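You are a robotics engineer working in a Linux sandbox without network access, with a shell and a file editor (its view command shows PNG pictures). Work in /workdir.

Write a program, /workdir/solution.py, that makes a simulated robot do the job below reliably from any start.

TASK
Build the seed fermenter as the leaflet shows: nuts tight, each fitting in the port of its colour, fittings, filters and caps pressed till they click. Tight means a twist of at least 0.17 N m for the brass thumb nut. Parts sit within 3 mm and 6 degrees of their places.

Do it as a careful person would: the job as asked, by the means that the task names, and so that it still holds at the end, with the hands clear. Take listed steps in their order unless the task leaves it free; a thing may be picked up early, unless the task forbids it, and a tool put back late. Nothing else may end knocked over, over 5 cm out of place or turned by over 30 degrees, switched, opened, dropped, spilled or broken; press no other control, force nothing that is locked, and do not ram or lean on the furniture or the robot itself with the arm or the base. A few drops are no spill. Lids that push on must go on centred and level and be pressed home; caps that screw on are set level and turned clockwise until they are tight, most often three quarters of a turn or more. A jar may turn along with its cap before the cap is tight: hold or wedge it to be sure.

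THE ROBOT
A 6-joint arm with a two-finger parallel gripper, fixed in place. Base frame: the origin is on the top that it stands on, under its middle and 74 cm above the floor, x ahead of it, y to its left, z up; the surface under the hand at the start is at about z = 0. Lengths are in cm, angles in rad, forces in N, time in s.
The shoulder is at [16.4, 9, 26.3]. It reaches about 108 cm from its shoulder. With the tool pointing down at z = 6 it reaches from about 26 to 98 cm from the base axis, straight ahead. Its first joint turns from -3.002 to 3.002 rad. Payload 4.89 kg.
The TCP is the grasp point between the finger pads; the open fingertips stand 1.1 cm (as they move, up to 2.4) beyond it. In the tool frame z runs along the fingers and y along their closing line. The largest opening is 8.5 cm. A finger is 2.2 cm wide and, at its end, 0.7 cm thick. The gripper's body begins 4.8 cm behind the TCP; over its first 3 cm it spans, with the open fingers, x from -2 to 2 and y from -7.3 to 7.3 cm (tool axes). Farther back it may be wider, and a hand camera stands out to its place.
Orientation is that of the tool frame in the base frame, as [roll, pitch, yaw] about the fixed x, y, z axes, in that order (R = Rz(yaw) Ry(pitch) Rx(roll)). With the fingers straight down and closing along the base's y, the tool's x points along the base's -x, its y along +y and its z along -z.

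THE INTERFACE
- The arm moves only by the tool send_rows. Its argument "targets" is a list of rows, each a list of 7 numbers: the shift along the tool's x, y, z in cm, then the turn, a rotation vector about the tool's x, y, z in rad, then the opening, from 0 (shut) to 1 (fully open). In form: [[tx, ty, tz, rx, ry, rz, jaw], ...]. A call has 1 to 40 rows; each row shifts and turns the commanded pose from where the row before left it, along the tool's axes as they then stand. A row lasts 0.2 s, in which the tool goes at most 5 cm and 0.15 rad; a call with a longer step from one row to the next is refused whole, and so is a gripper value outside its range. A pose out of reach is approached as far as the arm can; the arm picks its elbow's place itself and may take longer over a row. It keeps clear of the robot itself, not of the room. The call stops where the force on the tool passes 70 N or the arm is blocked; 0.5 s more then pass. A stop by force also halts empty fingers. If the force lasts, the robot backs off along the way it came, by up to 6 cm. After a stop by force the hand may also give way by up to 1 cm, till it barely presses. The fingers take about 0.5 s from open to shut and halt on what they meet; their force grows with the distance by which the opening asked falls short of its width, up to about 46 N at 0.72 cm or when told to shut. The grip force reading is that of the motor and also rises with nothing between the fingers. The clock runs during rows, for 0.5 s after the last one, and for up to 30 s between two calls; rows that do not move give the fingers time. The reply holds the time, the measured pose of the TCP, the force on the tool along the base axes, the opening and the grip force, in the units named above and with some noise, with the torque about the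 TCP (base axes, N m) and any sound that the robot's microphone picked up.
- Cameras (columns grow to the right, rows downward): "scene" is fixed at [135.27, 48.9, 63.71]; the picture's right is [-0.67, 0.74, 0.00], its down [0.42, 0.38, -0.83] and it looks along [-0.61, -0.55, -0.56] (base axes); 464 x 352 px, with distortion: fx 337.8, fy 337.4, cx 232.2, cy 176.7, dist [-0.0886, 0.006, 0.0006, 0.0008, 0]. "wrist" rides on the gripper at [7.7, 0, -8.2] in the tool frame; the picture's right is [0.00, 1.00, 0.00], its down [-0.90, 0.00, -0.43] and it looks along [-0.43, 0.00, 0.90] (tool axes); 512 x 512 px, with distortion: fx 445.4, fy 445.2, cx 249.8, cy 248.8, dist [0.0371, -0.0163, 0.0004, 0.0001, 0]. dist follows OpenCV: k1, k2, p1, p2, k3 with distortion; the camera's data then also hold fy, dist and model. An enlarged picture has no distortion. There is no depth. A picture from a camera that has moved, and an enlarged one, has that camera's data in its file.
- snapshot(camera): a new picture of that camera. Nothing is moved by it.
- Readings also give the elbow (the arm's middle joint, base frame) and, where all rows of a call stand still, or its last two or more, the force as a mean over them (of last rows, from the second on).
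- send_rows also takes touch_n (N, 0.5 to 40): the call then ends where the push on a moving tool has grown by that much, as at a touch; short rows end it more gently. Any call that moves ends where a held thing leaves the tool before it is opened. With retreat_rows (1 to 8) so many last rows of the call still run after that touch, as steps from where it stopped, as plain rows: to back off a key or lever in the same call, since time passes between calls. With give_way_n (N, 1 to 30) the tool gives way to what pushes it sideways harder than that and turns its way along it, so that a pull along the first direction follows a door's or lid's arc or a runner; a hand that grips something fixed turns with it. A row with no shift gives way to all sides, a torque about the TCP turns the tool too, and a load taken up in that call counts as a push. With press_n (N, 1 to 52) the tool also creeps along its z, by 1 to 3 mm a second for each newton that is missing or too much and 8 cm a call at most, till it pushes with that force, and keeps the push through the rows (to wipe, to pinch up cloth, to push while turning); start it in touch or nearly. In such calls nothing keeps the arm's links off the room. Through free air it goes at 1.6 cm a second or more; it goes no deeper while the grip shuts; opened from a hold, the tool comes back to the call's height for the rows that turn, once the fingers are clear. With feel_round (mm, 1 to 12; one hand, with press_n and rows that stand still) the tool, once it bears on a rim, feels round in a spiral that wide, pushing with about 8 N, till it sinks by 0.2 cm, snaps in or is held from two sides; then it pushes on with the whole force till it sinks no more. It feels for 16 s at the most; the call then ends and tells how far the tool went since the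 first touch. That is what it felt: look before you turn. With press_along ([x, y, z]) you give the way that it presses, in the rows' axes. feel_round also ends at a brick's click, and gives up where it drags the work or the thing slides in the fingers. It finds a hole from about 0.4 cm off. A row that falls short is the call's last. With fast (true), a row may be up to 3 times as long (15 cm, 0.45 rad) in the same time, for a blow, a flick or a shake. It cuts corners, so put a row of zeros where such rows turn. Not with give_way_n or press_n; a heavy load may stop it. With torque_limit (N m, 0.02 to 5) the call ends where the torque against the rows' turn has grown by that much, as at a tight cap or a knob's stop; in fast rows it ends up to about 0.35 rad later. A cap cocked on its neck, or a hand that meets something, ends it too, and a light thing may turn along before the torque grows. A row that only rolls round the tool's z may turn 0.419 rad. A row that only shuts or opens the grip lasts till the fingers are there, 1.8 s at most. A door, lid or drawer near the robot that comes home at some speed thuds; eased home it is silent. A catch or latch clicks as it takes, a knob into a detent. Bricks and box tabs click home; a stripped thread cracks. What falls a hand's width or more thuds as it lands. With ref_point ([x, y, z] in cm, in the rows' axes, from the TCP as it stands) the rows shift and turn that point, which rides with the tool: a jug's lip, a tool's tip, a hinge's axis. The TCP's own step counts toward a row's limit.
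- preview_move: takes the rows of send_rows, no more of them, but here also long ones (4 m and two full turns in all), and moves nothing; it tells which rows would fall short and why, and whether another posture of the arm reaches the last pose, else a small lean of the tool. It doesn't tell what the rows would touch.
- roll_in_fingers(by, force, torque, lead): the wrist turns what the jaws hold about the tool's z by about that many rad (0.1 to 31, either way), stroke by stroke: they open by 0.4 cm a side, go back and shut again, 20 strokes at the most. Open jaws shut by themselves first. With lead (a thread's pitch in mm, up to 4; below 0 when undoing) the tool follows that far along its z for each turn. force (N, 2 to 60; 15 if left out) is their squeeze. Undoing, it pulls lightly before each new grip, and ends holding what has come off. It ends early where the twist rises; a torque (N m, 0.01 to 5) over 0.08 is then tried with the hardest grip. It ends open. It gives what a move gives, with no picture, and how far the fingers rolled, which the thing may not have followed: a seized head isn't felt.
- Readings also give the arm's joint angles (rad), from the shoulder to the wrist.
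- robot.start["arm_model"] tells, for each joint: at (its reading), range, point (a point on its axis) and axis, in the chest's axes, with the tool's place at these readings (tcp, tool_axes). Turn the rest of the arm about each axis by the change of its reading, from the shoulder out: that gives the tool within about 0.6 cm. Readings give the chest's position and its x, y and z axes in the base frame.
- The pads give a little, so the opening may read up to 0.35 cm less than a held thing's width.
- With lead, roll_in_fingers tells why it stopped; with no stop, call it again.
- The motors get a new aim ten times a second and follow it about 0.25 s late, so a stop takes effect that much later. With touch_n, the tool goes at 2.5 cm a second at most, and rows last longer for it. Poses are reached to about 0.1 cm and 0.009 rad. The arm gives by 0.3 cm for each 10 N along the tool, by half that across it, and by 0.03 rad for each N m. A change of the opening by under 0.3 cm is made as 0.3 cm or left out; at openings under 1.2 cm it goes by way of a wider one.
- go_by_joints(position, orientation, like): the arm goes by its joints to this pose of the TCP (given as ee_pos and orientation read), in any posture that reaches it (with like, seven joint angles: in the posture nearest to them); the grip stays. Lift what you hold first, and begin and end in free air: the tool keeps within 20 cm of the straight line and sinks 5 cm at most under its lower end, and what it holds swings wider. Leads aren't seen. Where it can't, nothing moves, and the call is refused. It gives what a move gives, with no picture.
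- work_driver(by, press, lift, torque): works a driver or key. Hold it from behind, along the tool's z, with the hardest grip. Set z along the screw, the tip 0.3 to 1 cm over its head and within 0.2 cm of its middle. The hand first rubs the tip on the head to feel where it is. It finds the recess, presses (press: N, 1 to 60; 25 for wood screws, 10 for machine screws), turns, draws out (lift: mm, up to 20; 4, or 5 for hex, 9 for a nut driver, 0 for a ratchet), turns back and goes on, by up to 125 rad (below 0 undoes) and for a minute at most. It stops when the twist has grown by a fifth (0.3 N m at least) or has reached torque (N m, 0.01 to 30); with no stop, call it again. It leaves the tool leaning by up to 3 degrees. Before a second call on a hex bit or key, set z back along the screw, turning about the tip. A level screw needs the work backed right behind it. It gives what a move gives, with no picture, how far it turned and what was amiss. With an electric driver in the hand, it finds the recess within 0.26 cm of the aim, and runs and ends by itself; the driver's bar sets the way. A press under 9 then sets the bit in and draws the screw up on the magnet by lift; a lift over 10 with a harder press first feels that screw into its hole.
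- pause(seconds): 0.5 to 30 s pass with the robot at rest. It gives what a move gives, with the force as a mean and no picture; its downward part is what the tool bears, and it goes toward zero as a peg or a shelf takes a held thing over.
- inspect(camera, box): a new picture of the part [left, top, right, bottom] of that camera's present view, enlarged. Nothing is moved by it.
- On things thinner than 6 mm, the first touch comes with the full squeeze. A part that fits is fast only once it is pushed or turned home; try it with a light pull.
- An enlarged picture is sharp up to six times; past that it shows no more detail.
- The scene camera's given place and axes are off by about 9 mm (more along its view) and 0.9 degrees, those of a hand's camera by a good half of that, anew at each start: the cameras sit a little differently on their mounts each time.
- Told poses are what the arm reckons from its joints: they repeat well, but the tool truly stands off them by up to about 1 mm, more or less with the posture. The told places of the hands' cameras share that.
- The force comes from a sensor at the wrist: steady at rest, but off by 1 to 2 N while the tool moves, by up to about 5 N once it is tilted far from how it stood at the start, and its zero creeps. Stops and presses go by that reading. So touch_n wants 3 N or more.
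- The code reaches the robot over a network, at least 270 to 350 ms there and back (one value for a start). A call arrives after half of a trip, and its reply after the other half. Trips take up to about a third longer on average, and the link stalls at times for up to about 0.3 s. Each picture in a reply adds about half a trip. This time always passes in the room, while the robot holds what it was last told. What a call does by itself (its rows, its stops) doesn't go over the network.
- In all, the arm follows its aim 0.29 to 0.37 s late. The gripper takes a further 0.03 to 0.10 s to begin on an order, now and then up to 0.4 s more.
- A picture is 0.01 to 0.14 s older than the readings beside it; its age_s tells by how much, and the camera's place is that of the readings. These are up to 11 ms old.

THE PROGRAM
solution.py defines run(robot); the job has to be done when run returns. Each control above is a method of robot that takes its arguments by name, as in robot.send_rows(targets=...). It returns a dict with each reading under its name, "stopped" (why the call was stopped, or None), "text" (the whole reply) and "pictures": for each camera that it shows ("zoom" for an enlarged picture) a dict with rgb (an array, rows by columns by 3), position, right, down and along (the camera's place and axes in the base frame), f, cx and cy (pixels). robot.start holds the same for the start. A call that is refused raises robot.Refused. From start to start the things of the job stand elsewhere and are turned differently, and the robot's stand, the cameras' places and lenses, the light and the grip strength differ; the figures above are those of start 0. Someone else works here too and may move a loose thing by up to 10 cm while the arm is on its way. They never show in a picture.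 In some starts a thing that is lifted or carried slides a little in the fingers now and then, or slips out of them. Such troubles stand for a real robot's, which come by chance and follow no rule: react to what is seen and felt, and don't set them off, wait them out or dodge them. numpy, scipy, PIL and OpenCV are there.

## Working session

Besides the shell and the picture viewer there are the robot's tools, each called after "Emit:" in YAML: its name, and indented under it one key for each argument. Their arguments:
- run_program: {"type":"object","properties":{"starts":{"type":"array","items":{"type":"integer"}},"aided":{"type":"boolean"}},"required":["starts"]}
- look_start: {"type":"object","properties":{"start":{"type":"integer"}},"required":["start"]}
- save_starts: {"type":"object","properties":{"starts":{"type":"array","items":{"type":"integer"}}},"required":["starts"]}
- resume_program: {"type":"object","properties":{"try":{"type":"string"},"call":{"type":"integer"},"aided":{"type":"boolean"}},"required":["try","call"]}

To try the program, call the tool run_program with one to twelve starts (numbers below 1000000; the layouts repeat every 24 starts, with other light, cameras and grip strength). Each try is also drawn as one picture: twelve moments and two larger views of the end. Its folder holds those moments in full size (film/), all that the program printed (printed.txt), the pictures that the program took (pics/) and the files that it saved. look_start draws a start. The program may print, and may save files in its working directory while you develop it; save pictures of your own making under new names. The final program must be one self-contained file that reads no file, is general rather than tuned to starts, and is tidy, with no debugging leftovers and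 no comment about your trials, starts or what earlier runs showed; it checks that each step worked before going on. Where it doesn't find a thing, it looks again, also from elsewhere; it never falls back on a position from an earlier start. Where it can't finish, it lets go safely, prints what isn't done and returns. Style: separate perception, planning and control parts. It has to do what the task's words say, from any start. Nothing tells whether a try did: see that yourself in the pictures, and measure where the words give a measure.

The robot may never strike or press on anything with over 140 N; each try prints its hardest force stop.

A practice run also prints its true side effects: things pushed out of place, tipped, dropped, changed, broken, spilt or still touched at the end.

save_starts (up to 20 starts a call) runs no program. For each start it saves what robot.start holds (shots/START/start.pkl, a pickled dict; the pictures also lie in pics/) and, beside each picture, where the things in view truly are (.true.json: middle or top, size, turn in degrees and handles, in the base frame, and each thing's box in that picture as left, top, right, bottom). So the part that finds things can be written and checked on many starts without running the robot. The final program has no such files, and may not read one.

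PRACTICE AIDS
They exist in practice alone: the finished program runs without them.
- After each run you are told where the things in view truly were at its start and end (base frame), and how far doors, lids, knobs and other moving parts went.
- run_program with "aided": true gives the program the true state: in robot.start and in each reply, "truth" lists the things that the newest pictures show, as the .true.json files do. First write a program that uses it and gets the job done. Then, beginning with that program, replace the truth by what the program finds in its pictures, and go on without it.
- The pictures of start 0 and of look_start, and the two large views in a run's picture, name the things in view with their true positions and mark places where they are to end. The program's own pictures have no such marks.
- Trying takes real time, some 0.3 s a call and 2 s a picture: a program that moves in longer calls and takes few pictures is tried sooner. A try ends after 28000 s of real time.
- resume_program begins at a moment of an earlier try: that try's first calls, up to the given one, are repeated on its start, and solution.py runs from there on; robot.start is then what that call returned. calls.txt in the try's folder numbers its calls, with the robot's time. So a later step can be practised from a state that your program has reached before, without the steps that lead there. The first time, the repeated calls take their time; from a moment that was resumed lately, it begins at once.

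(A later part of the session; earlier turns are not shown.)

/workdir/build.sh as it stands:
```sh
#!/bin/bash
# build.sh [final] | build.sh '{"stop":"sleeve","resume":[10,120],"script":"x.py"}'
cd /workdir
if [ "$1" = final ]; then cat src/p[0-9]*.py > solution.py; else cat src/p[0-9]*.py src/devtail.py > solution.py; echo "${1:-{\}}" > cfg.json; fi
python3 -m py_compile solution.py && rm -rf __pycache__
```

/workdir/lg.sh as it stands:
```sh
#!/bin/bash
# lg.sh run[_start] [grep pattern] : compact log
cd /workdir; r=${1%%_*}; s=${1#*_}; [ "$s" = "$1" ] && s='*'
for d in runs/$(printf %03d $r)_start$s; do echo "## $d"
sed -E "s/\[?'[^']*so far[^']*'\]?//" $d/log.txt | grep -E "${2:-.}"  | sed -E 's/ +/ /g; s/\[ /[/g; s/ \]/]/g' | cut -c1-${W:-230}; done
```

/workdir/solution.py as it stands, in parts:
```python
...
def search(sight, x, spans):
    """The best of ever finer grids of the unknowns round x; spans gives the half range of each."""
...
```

Emit:
run_program:
  starts: [4,20,22,6,10,16]
  aided: true

```text
start 4: the program ran to its end; ended at 105 s after 71 calls; force stops 0; side effects: none; picture: runs/042_start4/film.png
truly, at the start (base frame, cm): fermenter vessel middle [70.9, -2.2, 7.5], turned -179.0 degrees; steel turbine middle [84.3, 10.2, 1.2], turned -168.0 degrees; white spacer sleeve middle [90.3, 15.3, 1.0], turned -159.0 degrees; teal impeller middle [100.3, 12.8, 1.2], turned -176.0 degrees; red seal ring middle [110.2, -5.3, 0.6], turned -159.0 degrees; beige head plate middle [90.9, -7.6, 1.7], turned -171.0 degrees; purple spindle cap middle [108.7, 5.4, 0.7], turned -164.0 degrees; brass thumb nut middle [59.0, 1.2, 0.9], turned -168.0 degrees; brass thumb nut middle [62.4, 13.0, 0.9], turned 174.0 degrees;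 brass thumb nut middle [50.1, 2.8, 0.9], turned 167.0 degrees; red acidity probe middle [34.5, -11.1, 7.1], turned -172.0 degrees; blue oxygen probe middle [51.9, -8.5, 7.1], turned -172.0 degrees; yellow temperature sensor middle [38.8, -10.4, 7.0], turned -172.0 degrees; green air sparger middle [30.1, -11.7, 7.5], turned -172.0 degrees; orange sample pipe middle [47.6, -9.1, 7.0], turned -172.0 degrees; black blanking bung middle [56.3, -7.9, 9.8], turned -172.0 degrees
truly, at the end (base frame, cm): fermenter vessel middle [70.9, -2.2, 7.5], turned -179.0 degrees; steel turbine middle [84.3, 10.2, 1.2], turned -168.0 degrees; white spacer sleeve middle [90.3, 15.3, 1.0], turned -159.0 degrees; teal impeller middle [100.3, 12.8, 1.2], turned -176.0 degrees; red seal ring middle [110.2, -5.3, 0.6], turned -159.0 degrees; beige head plate middle [90.9, -7.6, 1.7], turned -171.0 degrees; purple spindle cap middle [108.7, 5.4, 0.7], turned -164.0 degrees; brass thumb nut middle [59.0, 1.2, 0.9], turned -168.0 degrees; brass thumb nut middle [62.4, 13.0, 0.9], turned 174.0 degrees; brass thumb nut middle [50.1, 2.8, 0.9], turned 167.0 degrees; red acidity probe middle [34.5, -11.1, 7.1], turned -172.0 degrees; blue oxygen probe middle [51.9, -8.5, 7.1], turned -172.0 degrees; yellow temperature sensor middle [38.8, -10.4, 7.0], turned -172.0 degrees; green air sparger middle [69.3, -20.4, 0.9], turned -106.0 degrees; orange sample pipe middle [47.6, -9.1, 7.0], turned -172.0 degrees; black blanking bung middle [56.3, -7.9, 9.8], turned -172.0 degrees
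EXC

start 20: the program ran to its end; ended at 665 s after 323 calls; force stops 0; side effects: none; picture: runs/042_start20/film.png
truly, at the start (base frame, cm): fermenter vessel middle [71.0, -5.0, 7.5], turned -165.0 degrees; steel turbine middle [78.6, 9.3, 1.2], turned -144.0 degrees; white spacer sleeve middle [88.1, 13.7, 1.0], turned 175.0 degrees; teal impeller middle [85.9, 5.2, 1.2], turned 144.0 degrees; red seal ring middle [111.2, 1.2, 0.6], turned 162.0 degrees; beige head plate middle [93.4, -9.8, 1.7], turned -157.0 degrees; purple spindle cap middle [107.5, 11.3, 0.7], turned 178.0 degrees; brass thumb nut middle [64.8, 12.8, 0.9], turned 162.0 degrees; brass thumb nut middle [50.3, 6.6, 0.9], turned -170.0 degrees; brass thumb nut middle [41.8, 3.8, 0.9], turned -158.0 degrees; red acidity probe middle [30.8, -7.0, 7.1], turned 170.0 degrees; blue oxygen probe middle [48.2, -10.1, 7.1], turned 170.0 degrees; yellow temperature sensor middle [35.2, -7.8, 7.0], turned 170.0 degrees; green air sparger middle [26.5, -6.2, 7.5], turned 170.0 degrees; orange sample pipe middle [43.8, -9.3, 7.0], turned 170.0 degrees; black blanking bung middle [52.5, -10.9, 9.8], turned 170.0 degrees
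truly, at the end (base frame, cm): fermenter vessel middle [71.0, -5.0, 7.5], turned -165.0 degrees; steel turbine middle [71.0, -5.0, 5.2], turned -165.0 degrees; teal impeller middle [71.0, -4.8, 9.6], turned 75.0 degrees; red seal ring middle [71.0, -5.0, 12.2], turned 142.0 degrees; beige head plate middle [93.4, -9.8, 1.7], turned -157.0 degrees; purple spindle cap middle [71.0, -5.0, 11.6], turned 143.0 degrees; brass thumb nut middle [64.8, 12.8, 0.9], turned 162.0 degrees; brass thumb nut middle [50.3, 6.6, 0.9], turned -170.0 degrees; brass thumb nut middle [41.8, 3.8, 0.9], turned -158.0 degrees; red acidity probe middle [30.8, -7.0, 7.1], turned 170.0 degrees; blue oxygen probe middle [48.2, -10.1, 7.1], turned 170.0 degrees; yellow temperature sensor middle [35.2, -7.8, 7.0], turned 170.0 degrees; green air sparger middle [26.5, -6.1, 7.5], turned 169.0 degrees; orange sample pipe middle [43.8, -9.3, 7.0], turned 170.0 degrees; green inlet filter middle [59.9, 15.6, 1.5], turned -153.0 degrees; orange sample cap middle [51.0, 10.7, 0.9], turned -172.0 degrees

start 22: the program ran to its end; ended at 731 s after 342 calls; force stops 0; side effects: none; picture: runs/042_start22/film.png
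truly, at the start (base frame, cm): fermenter vessel middle [72.2, -7.0, 7.5], turned -151.0 degrees; steel turbine middle [82.8, 14.9, 1.2], turned -179.0 degrees; white spacer sleeve middle [79.4, 7.3, 1.0], turned 172.0 degrees; teal impeller middle [97.8, 12.0, 1.2], turned 164.0 degrees; red seal ring middle [109.8, -3.4, 0.6], turned -175.0 degrees; beige head plate middle [94.5, -2.8, 1.7], turned -174.0 degrees; purple spindle cap middle [110.0, 14.0, 0.7], turned -147.0 degrees; brass thumb nut middle [68.2, 12.0, 0.9], turned 156.0 degrees; brass thumb nut middle [57.1, 3.5, 0.9], turned 174.0 degrees; brass thumb nut middle [50.4, 1.3, 0.9], turned -159.0 degrees; red acidity probe middle [32.1, -6.9, 7.1], turned 173.0 degrees; blue oxygen probe middle [49.6, -9.1, 7.1], turned 173.0 degrees; yellow temperature sensor middle [36.5, -7.5, 7.0], turned 173.0 degrees; green air sparger middle [27.8, -6.4, 7.5], turned 173.0 degrees; orange sample pipe middle [45.2, -8.5, 7.0], turned 173.0 degrees; black blanking bung middle [54.0, -9.6, 9.8], turned 173.0 degrees
truly, at the end (base frame, cm): fermenter vessel middle [72.2, -7.0, 7.5], turned -151.0 degrees; steel turbine middle [72.3, -7.0, 5.2], turned 149.0 degrees; teal impeller middle [72.3, -6.7, 9.6], turned 88.0 degrees; red seal ring middle [72.3, -7.0, 12.2], turned 173.0 degrees; beige head plate middle [94.5, -2.8, 1.7], turned -174.0 degrees; purple spindle cap middle [72.2, -7.0, 11.6], turned 170.0 degrees; brass thumb nut middle [68.2, 12.0, 0.9], turned 156.0 degrees; brass thumb nut middle [57.1, 3.5, 0.9], turned 174.0 degrees; brass thumb nut middle [50.4, 1.3, 0.9], turned -159.0 degrees; red acidity probe middle [32.1, -6.9, 7.1], turned 173.0 degrees; blue oxygen probe middle [49.6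, -9.1, 7.1], turned 173.0 degrees; yellow temperature sensor middle [36.5, -7.5, 7.0], turned 173.0 degrees; green air sparger middle [27.7, -6.4, 7.5], turned 175.0 degrees; orange sample pipe middle [45.2, -8.5, 7.0], turned 173.0 degrees; green inlet filter middle [56.8, 9.1, 1.5], turned 177.0 degrees; finned condenser middle [40.9, -8.0, 11.2], turned 173.0 degrees

start 6: the program ran to its end; ended at 834 s after 384 calls; force stops 0; side effects: none; picture: runs/042_start6/film.png
truly, at the start (base frame, cm): fermenter vessel middle [70.7, -4.9, 7.5], turned -170.0 degrees; steel turbine middle [75.0, 13.1, 1.2], turned -142.0 degrees; white spacer sleeve middle [81.9, 16.4, 1.0], turned 172.0 degrees; teal impeller middle [97.2, 10.1, 1.2], turned -158.0 degrees; red seal ring middle [110.1, 0.8, 0.6], turned -146.0 degrees; beige head plate middle [90.3, -2.5, 1.7], turned 169.0 degrees; purple spindle cap middle [93.4, 15.4, 0.7], turned -178.0 degrees; brass thumb nut middle [68.3, 8.6, 0.9], turned 156.0 degrees; brass thumb nut middle [55.1, 0.3, 0.9], turned 160.0 degrees; brass thumb nut middle [56.7, 4.8, 0.9], turned -171.0 degrees; red acidity probe middle [34.3, -13.3, 7.1], turned -170.0 degrees; blue oxygen probe middle [51.7, -10.2, 7.1], turned -170.0 degrees; yellow temperature sensor middle [38.7, -12.5, 7.0], turned -170.0 degrees; green air sparger middle [30.0, -14.1, 7.5], turned -170.0 degrees; orange sample pipe middle [47.3, -11.0, 7.0], turned -170.0 degrees; black blanking bung middle [56.0, -9.5, 9.8], turned -170.0 degrees
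truly, at the end (base frame, cm): fermenter vessel middle [70.7, -4.9, 7.5], turned -170.0 degrees; steel turbine middle [70.7, -4.9, 5.2], turned -173.0 degrees; teal impeller middle [70.5, -4.9, 9.6], turned -170.0 degrees; red seal ring middle [70.7, -4.9, 12.2], turned -157.0 degrees; beige head plate middle [90.3, -2.5, 1.7], turned 169.0 degrees; purple spindle cap middle [70.7, -4.9, 11.6], turned -177.0 degrees; brass thumb nut middle [68.3, 8.6, 0.9], turned 156.0 degrees; brass thumb nut middle [55.1, 0.3, 0.9], turned 160.0 degrees; brass thumb nut middle [56.7, 4.8, 0.9], turned -171.0 degrees; red acidity probe middle [34.3, -13.3, 7.1], turned -170.0 degrees; yellow temperature sensor middle [38.7, -12.5, 7.0], turned -170.0 degrees; green air sparger middle [30.0, -14.0, 7.5], turned -173.0 degrees; black blanking bung middle [56.0, -9.5, 9.8], turned -170.0 degrees; green inlet filter middle [56.5, 12.2, 1.5], turned 172.0 degrees; orange sample cap middle [62.2, 8.2, 0.9], turned -168.0 degrees; white exhaust filter middle [39.6, 0.4, 1.5], turned -152.0 degrees

start 10: the program ran to its end; ended at 846 s after 383 calls; force stops 0; side effects: none; picture: runs/042_start10/film.png
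truly, at the start (base frame, cm): fermenter vessel middle [70.9, -6.5, 7.5], turned 177.0 degrees; steel turbine middle [84.8, 11.8, 1.2], turned 151.0 degrees; white spacer sleeve middle [95.5, 3.3, 1.0], turned -167.0 degrees; teal impeller middle [97.7, 12.7, 1.2], turned 162.0 degrees; red seal ring middle [109.4, 1.2, 0.6], turned -179.0 degrees; beige head plate middle [91.8, -9.6, 1.7], turned -179.0 degrees; purple spindle cap middle [105.5, 9.3, 0.7], turned 160.0 degrees; brass thumb nut middle [68.4, 5.8, 0.9], turned -155.0 degrees; brass thumb nut middle [51.3, 3.3, 0.9], turned 148.0 degrees; brass thumb nut middle [58.5, -3.6, 0.9], turned -177.0 degrees; red acidity probe middle [34.1, -13.4, 7.1], turned 166.0 degrees; blue oxygen probe middle [51.3, -17.5, 7.1], turned 166.0 degrees; yellow temperature sensor middle [38.4, -14.4, 7.0], turned 166.0 degrees; green air sparger middle [29.9, -12.4, 7.5], turned 166.0 degrees; orange sample pipe middle [47.0, -16.5, 7.0], turned 166.0 degrees; black blanking bung middle [55.5, -18.6, 9.8], turned 166.0 degrees
truly, at the end (base frame, cm): fermenter vessel middle [70.9, -6.5, 7.5], turned 177.0 degrees; steel turbine middle [70.9, -6.5, 5.2], turned 117.0 degrees; white spacer sleeve middle [70.8, -6.5, 7.4], turned -172.0 degrees; teal impeller middle [70.6, -6.5, 9.6], turned 177.0 degrees; red seal ring middle [70.9, -6.6, 12.2], turned 170.0 degrees; beige head plate middle [91.8, -9.6, 1.7], turned -179.0 degrees; purple spindle cap middle [70.9, -6.5, 11.6], turned 127.0 degrees; brass thumb nut middle [68.4, 5.8, 0.9], turned -155.0 degrees; brass thumb nut middle [51.3, 3.3, 0.9], turned 148.0 degrees; brass thumb nut middle [58.5, -3.6, 0.9], turned -177.0 degrees; red acidity probe middle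 [34.2, -13.4, 7.1], turned 166.0 degrees; blue oxygen probe middle [51.3, -17.5, 7.1], turned 166.0 degrees; yellow temperature sensor middle [38.4, -14.4, 7.0], turned 166.0 degrees; green air sparger middle [29.9, -12.3, 7.5], turned 166.0 degrees; black blanking bung middle [55.5, -18.6, 9.8], turned 166.0 degrees; green inlet filter middle [56.6, 8.2, 1.5], turned -168.0 degrees

start 16: the program ran to its end; ended at 1101 s after 477 calls; force stops 0; side effects: none; picture: runs/042_start16/film.png
truly, at the start (base frame, cm): fermenter vessel middle [71.9, -7.2, 7.5], turned 161.0 degrees; steel turbine middle [83.1, 11.9, 1.2], turned -143.0 degrees; white spacer sleeve middle [92.3, 11.8, 1.0], turned 150.0 degrees; teal impeller middle [97.9, 5.6, 1.2], turned -156.0 degrees; red seal ring middle [109.2, -3.4, 0.6], turned 179.0 degrees; beige head plate middle [91.7, -9.1, 1.7], turned -174.0 degrees; purple spindle cap middle [97.1, 14.5, 0.7], turned 155.0 degrees; brass thumb nut middle [64.0, 10.5, 0.9], turned -149.0 degrees; brass thumb nut middle [52.6, 0.5, 0.9], turned 153.0 degrees; brass thumb nut middle [48.9, 5.3, 0.9], turned 170.0 degrees; red acidity probe middle [30.6, -12.5, 7.1], turned -165.0 degrees; blue oxygen probe middle [47.6, -8.0, 7.1], turned -165.0 degrees; yellow temperature sensor middle [34.9, -11.4, 7.0], turned -165.0 degrees; green air sparger middle [26.4, -13.7, 7.5], turned -165.0 degrees; orange sample pipe middle [43.4, -9.1, 7.0], turned -165.0 degrees; black blanking bung middle [51.9, -6.9, 9.8], turned -165.0 degrees
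truly, at the end (base frame, cm): fermenter vessel middle [71.9, -7.2, 7.5], turned 161.0 degrees; steel turbine middle [71.9, -7.2, 5.2], turned -141.0 degrees; white spacer sleeve middle [71.9, -7.2, 7.4], turned 132.0 degrees; teal impeller middle [71.6, -7.1, 9.6], turned 161.0 degrees; red seal ring middle [72.0, -7.2, 12.2], turned 158.0 degrees; beige head plate middle [91.7, -9.1, 1.7], turned -174.0 degrees; purple spindle cap middle [71.9, -7.2, 11.6], turned 73.0 degrees; brass thumb nut middle [64.0, 10.5, 0.9], turned -149.0 degrees; brass thumb nut middle [52.6, 0.5, 0.9], turned 153.0 degrees; brass thumb nut middle [48.9, 5.3, 0.9], turned 170.0 degrees; red acidity probe middle [30.6, -12.5, 7.1], turned -165.0 degrees; blue oxygen probe middle [47.6, -8.0, 7.1], turned -165.0 degrees; yellow temperature sensor middle [34.9, -11.3, 7.0], turned -165.0 degrees; green air sparger middle [26.4, -13.5, 7.5], turned -166.0 degrees; orange sample pipe middle [43.4, -9.1, 7.0], turned -165.0 degrees; black blanking bung middle [51.9, -6.8, 9.8], turned -165.0 degrees
```

```bash
cd /workdir; W=150 ./lg.sh 42 'PUSHED|TROUBLE|EXAMINE|DONE (sp|se)|FAILED|out of reach.*joint 6' | head -70; W=220 ./lg.sh 42_4 | grep -B3 -A1 TROUBLE
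```

```text
## runs/042_start10
[103|123] PUSHED spindle cap [115.8 8.8 0.7] goal [116.258 8.931 0.]
[113|138] PUSHED seal ring [119.3 1.2 0.6] goal [119.81 1.357 0.]
[195|250] EXAMINE spindle cap [115.7 8.7 0.5] lean 0 low -0.18 q 0.88 [('purple spindle cap', [115.8, 8.8, 0.7], 0)]
[228|320] EXAMINE spindle cap [112.4 7.3 0.5] lean 0 low -0.18 q 0.91 [('purple spindle cap', [112.6, 7.4, 0.7], 0)]
[262|389] EXAMINE spindle cap [108.9 7.3 0.5] lean 0 low -0.18 q 0.75 [('purple spindle cap', [109.1, 7.4, 0.7], 0)]
[287|424] DONE spindle cap
[297|454] EXAMINE seal ring [119.2 1.1 0.4] lean 0 low -0.18 q 0.76 [('red seal ring', [119.3, 1.2, 0.6], 0)]
[330|528] EXAMINE seal ring [115.7 1. 0.4] lean 0 low -0.18 q 0.66 [('red seal ring', [115.9, 1.2, 0.6], 0)]
[346|569] EXAMINE seal ring [113.8 1.1 0.4] lean 0 low -0.18 q 0.66 [('red seal ring', [114.0, 1.2, 0.6], 0)]
[362|612] EXAMINE seal ring [111.4 1.3 0.4] lean 0 low -0.18 q 0.83 [('red seal ring', [111.6, 1.4, 0.6], 0)]
[383|644] DONE seal ring
## runs/042_start16
[115|148] PUSHED spindle cap [117.8 11.6 0.7] goal [117.982 11.978 0.]
[130|169] PUSHED seal ring [119.8 -5.4 0.6] goal [119.862 -5.431 0.]
[216|288] EXAMINE spindle cap [117.9 11.5 0.6] lean 0 low -0.10 q 0.95 [('purple spindle cap', [117.8, 11.6, 0.7], 0)]
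[253|359] EXAMINE spindle cap [115.4 12.5 0.6] lean 0 low -0.10 q 0.91 [('purple spindle cap', [115.3, 12.6, 0.7], 0)]
[286|433] EXAMINE spindle cap [112.1 11.4 0.6] lean 0 low -0.10 q 0.94 [('purple spindle cap', [112.0, 11.6, 0.7], 0)]
[319|499] EXAMINE spindle cap [109.7 12.5 0.6] lean 0 low -0.10 q 0.93 [('purple spindle cap', [109.6, 12.7, 0.7], 0)]
[326|510] !! TROUBLE the spindle cap is not where it was
[336|532] EXAMINE spindle cap [109.9 12.7 0.6] lean 0 low -0.10 q 0.95 [('purple spindle cap', [109.8, 12.8, 0.7], 0)]
[362|571] DONE spindle cap
[372|604] EXAMINE seal ring [119.8 -5.5 0.5] lean 0 low -0.10 q 0.86 [('red seal ring', [119.8, -5.4, 0.6], 0)]
[405|679] EXAMINE seal ring [116.5 -4.9 0.5] lean 0 low -0.10 q 0.90 [('red seal ring', [116.4, -4.7, 0.6], 0)]
[440|764] EXAMINE seal ring [113. -4.8 0.5] lean 0 low -0.10 q 0.94 [('red seal ring', [112.9, -4.6, 0.6], 0)]
[456|812] EXAMINE seal ring [109.9 -3.7 0.5] lean 0 low -0.10 q 0.95 [('red seal ring', [109.8, -3.5, 0.6], 0)]
[477|852] DONE seal ring
## runs/042_start20
[93|113] PUSHED spindle cap [116.1 12.7 0.7] goal [115.94 12.822 0.]
[98|121] PUSHED seal ring [115.7 -0.9 0.6] goal [116.031 -1.276 0.]
[187|234] EXAMINE spindle cap [116.1 12.5 0.6] lean 0 low -0.09 q 0.95 [('purple spindle cap', [116.1, 12.7, 0.7], 0)]
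[220|297] EXAMINE spindle cap [112.5 12.7 0.6] lean 0 low -0.09 q 0.96 [('purple spindle cap', [112.6, 12.8, 0.7], 0)]
[253|362] EXAMINE spindle cap [109.1 13.1 0.6] lean 0 low -0.09 q 0.95 [('purple spindle cap', [109.2, 13.3, 0.7], 0)]
[278|400] DONE spindle cap
[288|433] EXAMINE seal ring [115.7 -1.1 0.5] lean 0 low -0.09 q 0.95 [('red seal ring', [115.7, -0.9, 0.6], 0)]
[304|475] EXAMINE seal ring [112.9 -1.2 0.5] lean 0 low -0.09 q 0.95 [('red seal ring', [113.0, -1.0, 0.6], 0)]
[323|500] DONE seal ring
## runs/042_start22
[78|97] PUSHED spindle cap [114.4 11.5 0.7] goal [114.546 11.512 0.]
[88|113] PUSHED seal ring [117.3 -3.8 0.6] goal [117.2 -3.772 0.]
[166|215] EXAMINE spindle cap [114.3 11.4 0.6] lean 0 low -0.08 q 0.94 [('purple spindle cap', [114.4, 11.5, 0.7], 0)]
[199|280] EXAMINE spindle cap [111.7 12.5 0.6] lean 0 low -0.08 q 0.96 [('purple spindle cap', [111.8, 12.5, 0.7], 0)]
[234|345] EXAMINE spindle cap [108.9 13.5 0.6] lean 0 low -0.08 q 0.94 [('purple spindle cap', [109.1, 13.5, 0.7], 0)]
[260|383] DONE spindle cap
[270|415] EXAMINE seal ring [117.1 -3.8 0.5] lean 0 low -0.08 q 0.81 [('red seal ring', [117.3, -3.8, 0.6], 0)]
[307|491] EXAMINE seal ring [113.7 -3.4 0.5] lean 0 low -0.08 q 0.85 [('red seal ring', [113.8, -3.4, 0.6], 0)]
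[323|534] EXAMINE seal ring [110.1 -3.4 0.5] lean 0 low -0.08 q 0.94 [('red seal ring', [110.2, -3.4, 0.6], 0)]
[342|561] DONE seal ring
## runs/042_start4
[71|83] !! TROUBLE the air sparger is not where it was
[71|83] PUSHED spindle cap [108.789 5.495 -0.007] goal [115.005 3.692 0.]
## runs/042_start6
[116|152] PUSHED spindle cap [115.9 12.7 0.7] goal [115.776 12.862 0.]
[126|167] PUSHED seal ring [116.6 0.7 0.6] goal [116.356 0.594 0.]
[204|276] EXAMINE spindle cap [115.8 12.6 0.7] lean 0 low -0.01 q 0.78 [('purple spindle cap', [115.9, 12.7, 0.7], 0)]
[237|341] EXAMINE spindle cap [113. 11.2 0.7] lean 0 low -0.01 q 0.81 [('purple spindle cap', [113.1, 11.3, 0.7], 0)]
[270|413] EXAMINE spindle cap [110.3 9.5 0.7] lean 0 low -0.01 q 0.85 [('purple spindle cap', [110.4, 9.5, 0.7], 0)]
[300|455] DONE spindle cap
[310|486] EXAMINE seal ring [116.4 0.6 0.6] lean 0 low -0.01 q 0.62 [('red seal ring', [116.6, 0.7, 0.6], 0)]
[347|563] EXAMINE seal ring [112.9 0.6 0.6] lean 0 low -0.01 q 0.73 [('red seal ring', [113.0, 0.6, 0.6], 0)]
[363|609] EXAMINE seal ring [110.5 0.6 0.6] lean 0 low -0.01 q 0.75 [('red seal ring', [110.7, 0.6, 0.6], 0)]
[384|638] DONE seal ring
[68|76] send_rows 6 [0. 0. -2.5] {'touch_n': 12} -> z 16.21 F [0.1, 0.1, -0.9] T [-0.01, 0.01, -0.02] o 1.68 g 59.6 
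[70|79] in hand air sparger q 0.70>0.70 d [0. 0.02 0.01 -0.03 0.07 -0.]
[71|83] send_rows 39 [-68.44 -3.27 17.08] {} -> z 44.32 F [0.1, -0.1, 0.2] T [0.04, 0.02, 0.01] o 0.0 g 43.1 stopped in row 22: the held thing left the tool; the commanded pose is ['heard: thud']
[71|83] !! TROUBLE the air sparger is not where it was
[71|83] PUSHED spindle cap [108.789 5.495 -0.007] goal [115.005 3.692 0.]
```

```bash
cd /workdir && grep -n -A4 'def hangs' src/p1_parts.py; ./build.sh final && awk 'length>120' solution.py | wc -l; wc -l solution.py; python -m pyflakes solution.py 2>&1 | head; python - <<'EOF'
import re,ast
s=open('/workdir/solution.py').read(); t=ast.parse(s)
names=[n.name for n in ast.walk(t) if isinstance(n,(ast.FunctionDef,ast.ClassDef))]
names+=[x.id for n in t.body if isinstance(n,ast.Assign) for tt in n.targets for x in ast.walk(tt) if isinstance(x,ast.Name)]
print([n for n in set(names) if len(re.findall(r'\b'+n+r'\b',s))<2])
print([l for l in s.splitlines() if re.search(r'\b(trial|run \d|start \d|debug|truth|open\(|pickle|TODO)\b',l,re.I)])
EOF
mkdir -p bak/src_r43 && cp src/* bak/src_r43/ 2>/dev/null; cp solution.py bak/final_r43.py
```

```text
289:    def hangs(self):
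290-        return bool(self.kind.rest) and not self.leans and abs(self.pose[2, 3] - RACK_TOP) < 1
291-
292-    @property
293-    def shape(self):
0
2241 solution.py
python3.13: No module named pyflakes
[]
['        """For each trial step of the unknowns, how well edges of the right direction lie within this width."""']
```

```bash
cd /workdir && sed -i 's/For each trial step of the unknowns, how well edges/For each of these steps of the unknowns, how well edges/' src/p2_vision.py && ./build.sh final && awk 'length>120' solution.py | wc -l && python -c "import ast;ast.parse(open('solution.py').read())" && cp src/p2_vision.py bak/src_r43/ && cp solution.py bak/final_r43.py && tail -4 solution.py
```

```text
0


def run(robot):
    Builder(robot).build()
```

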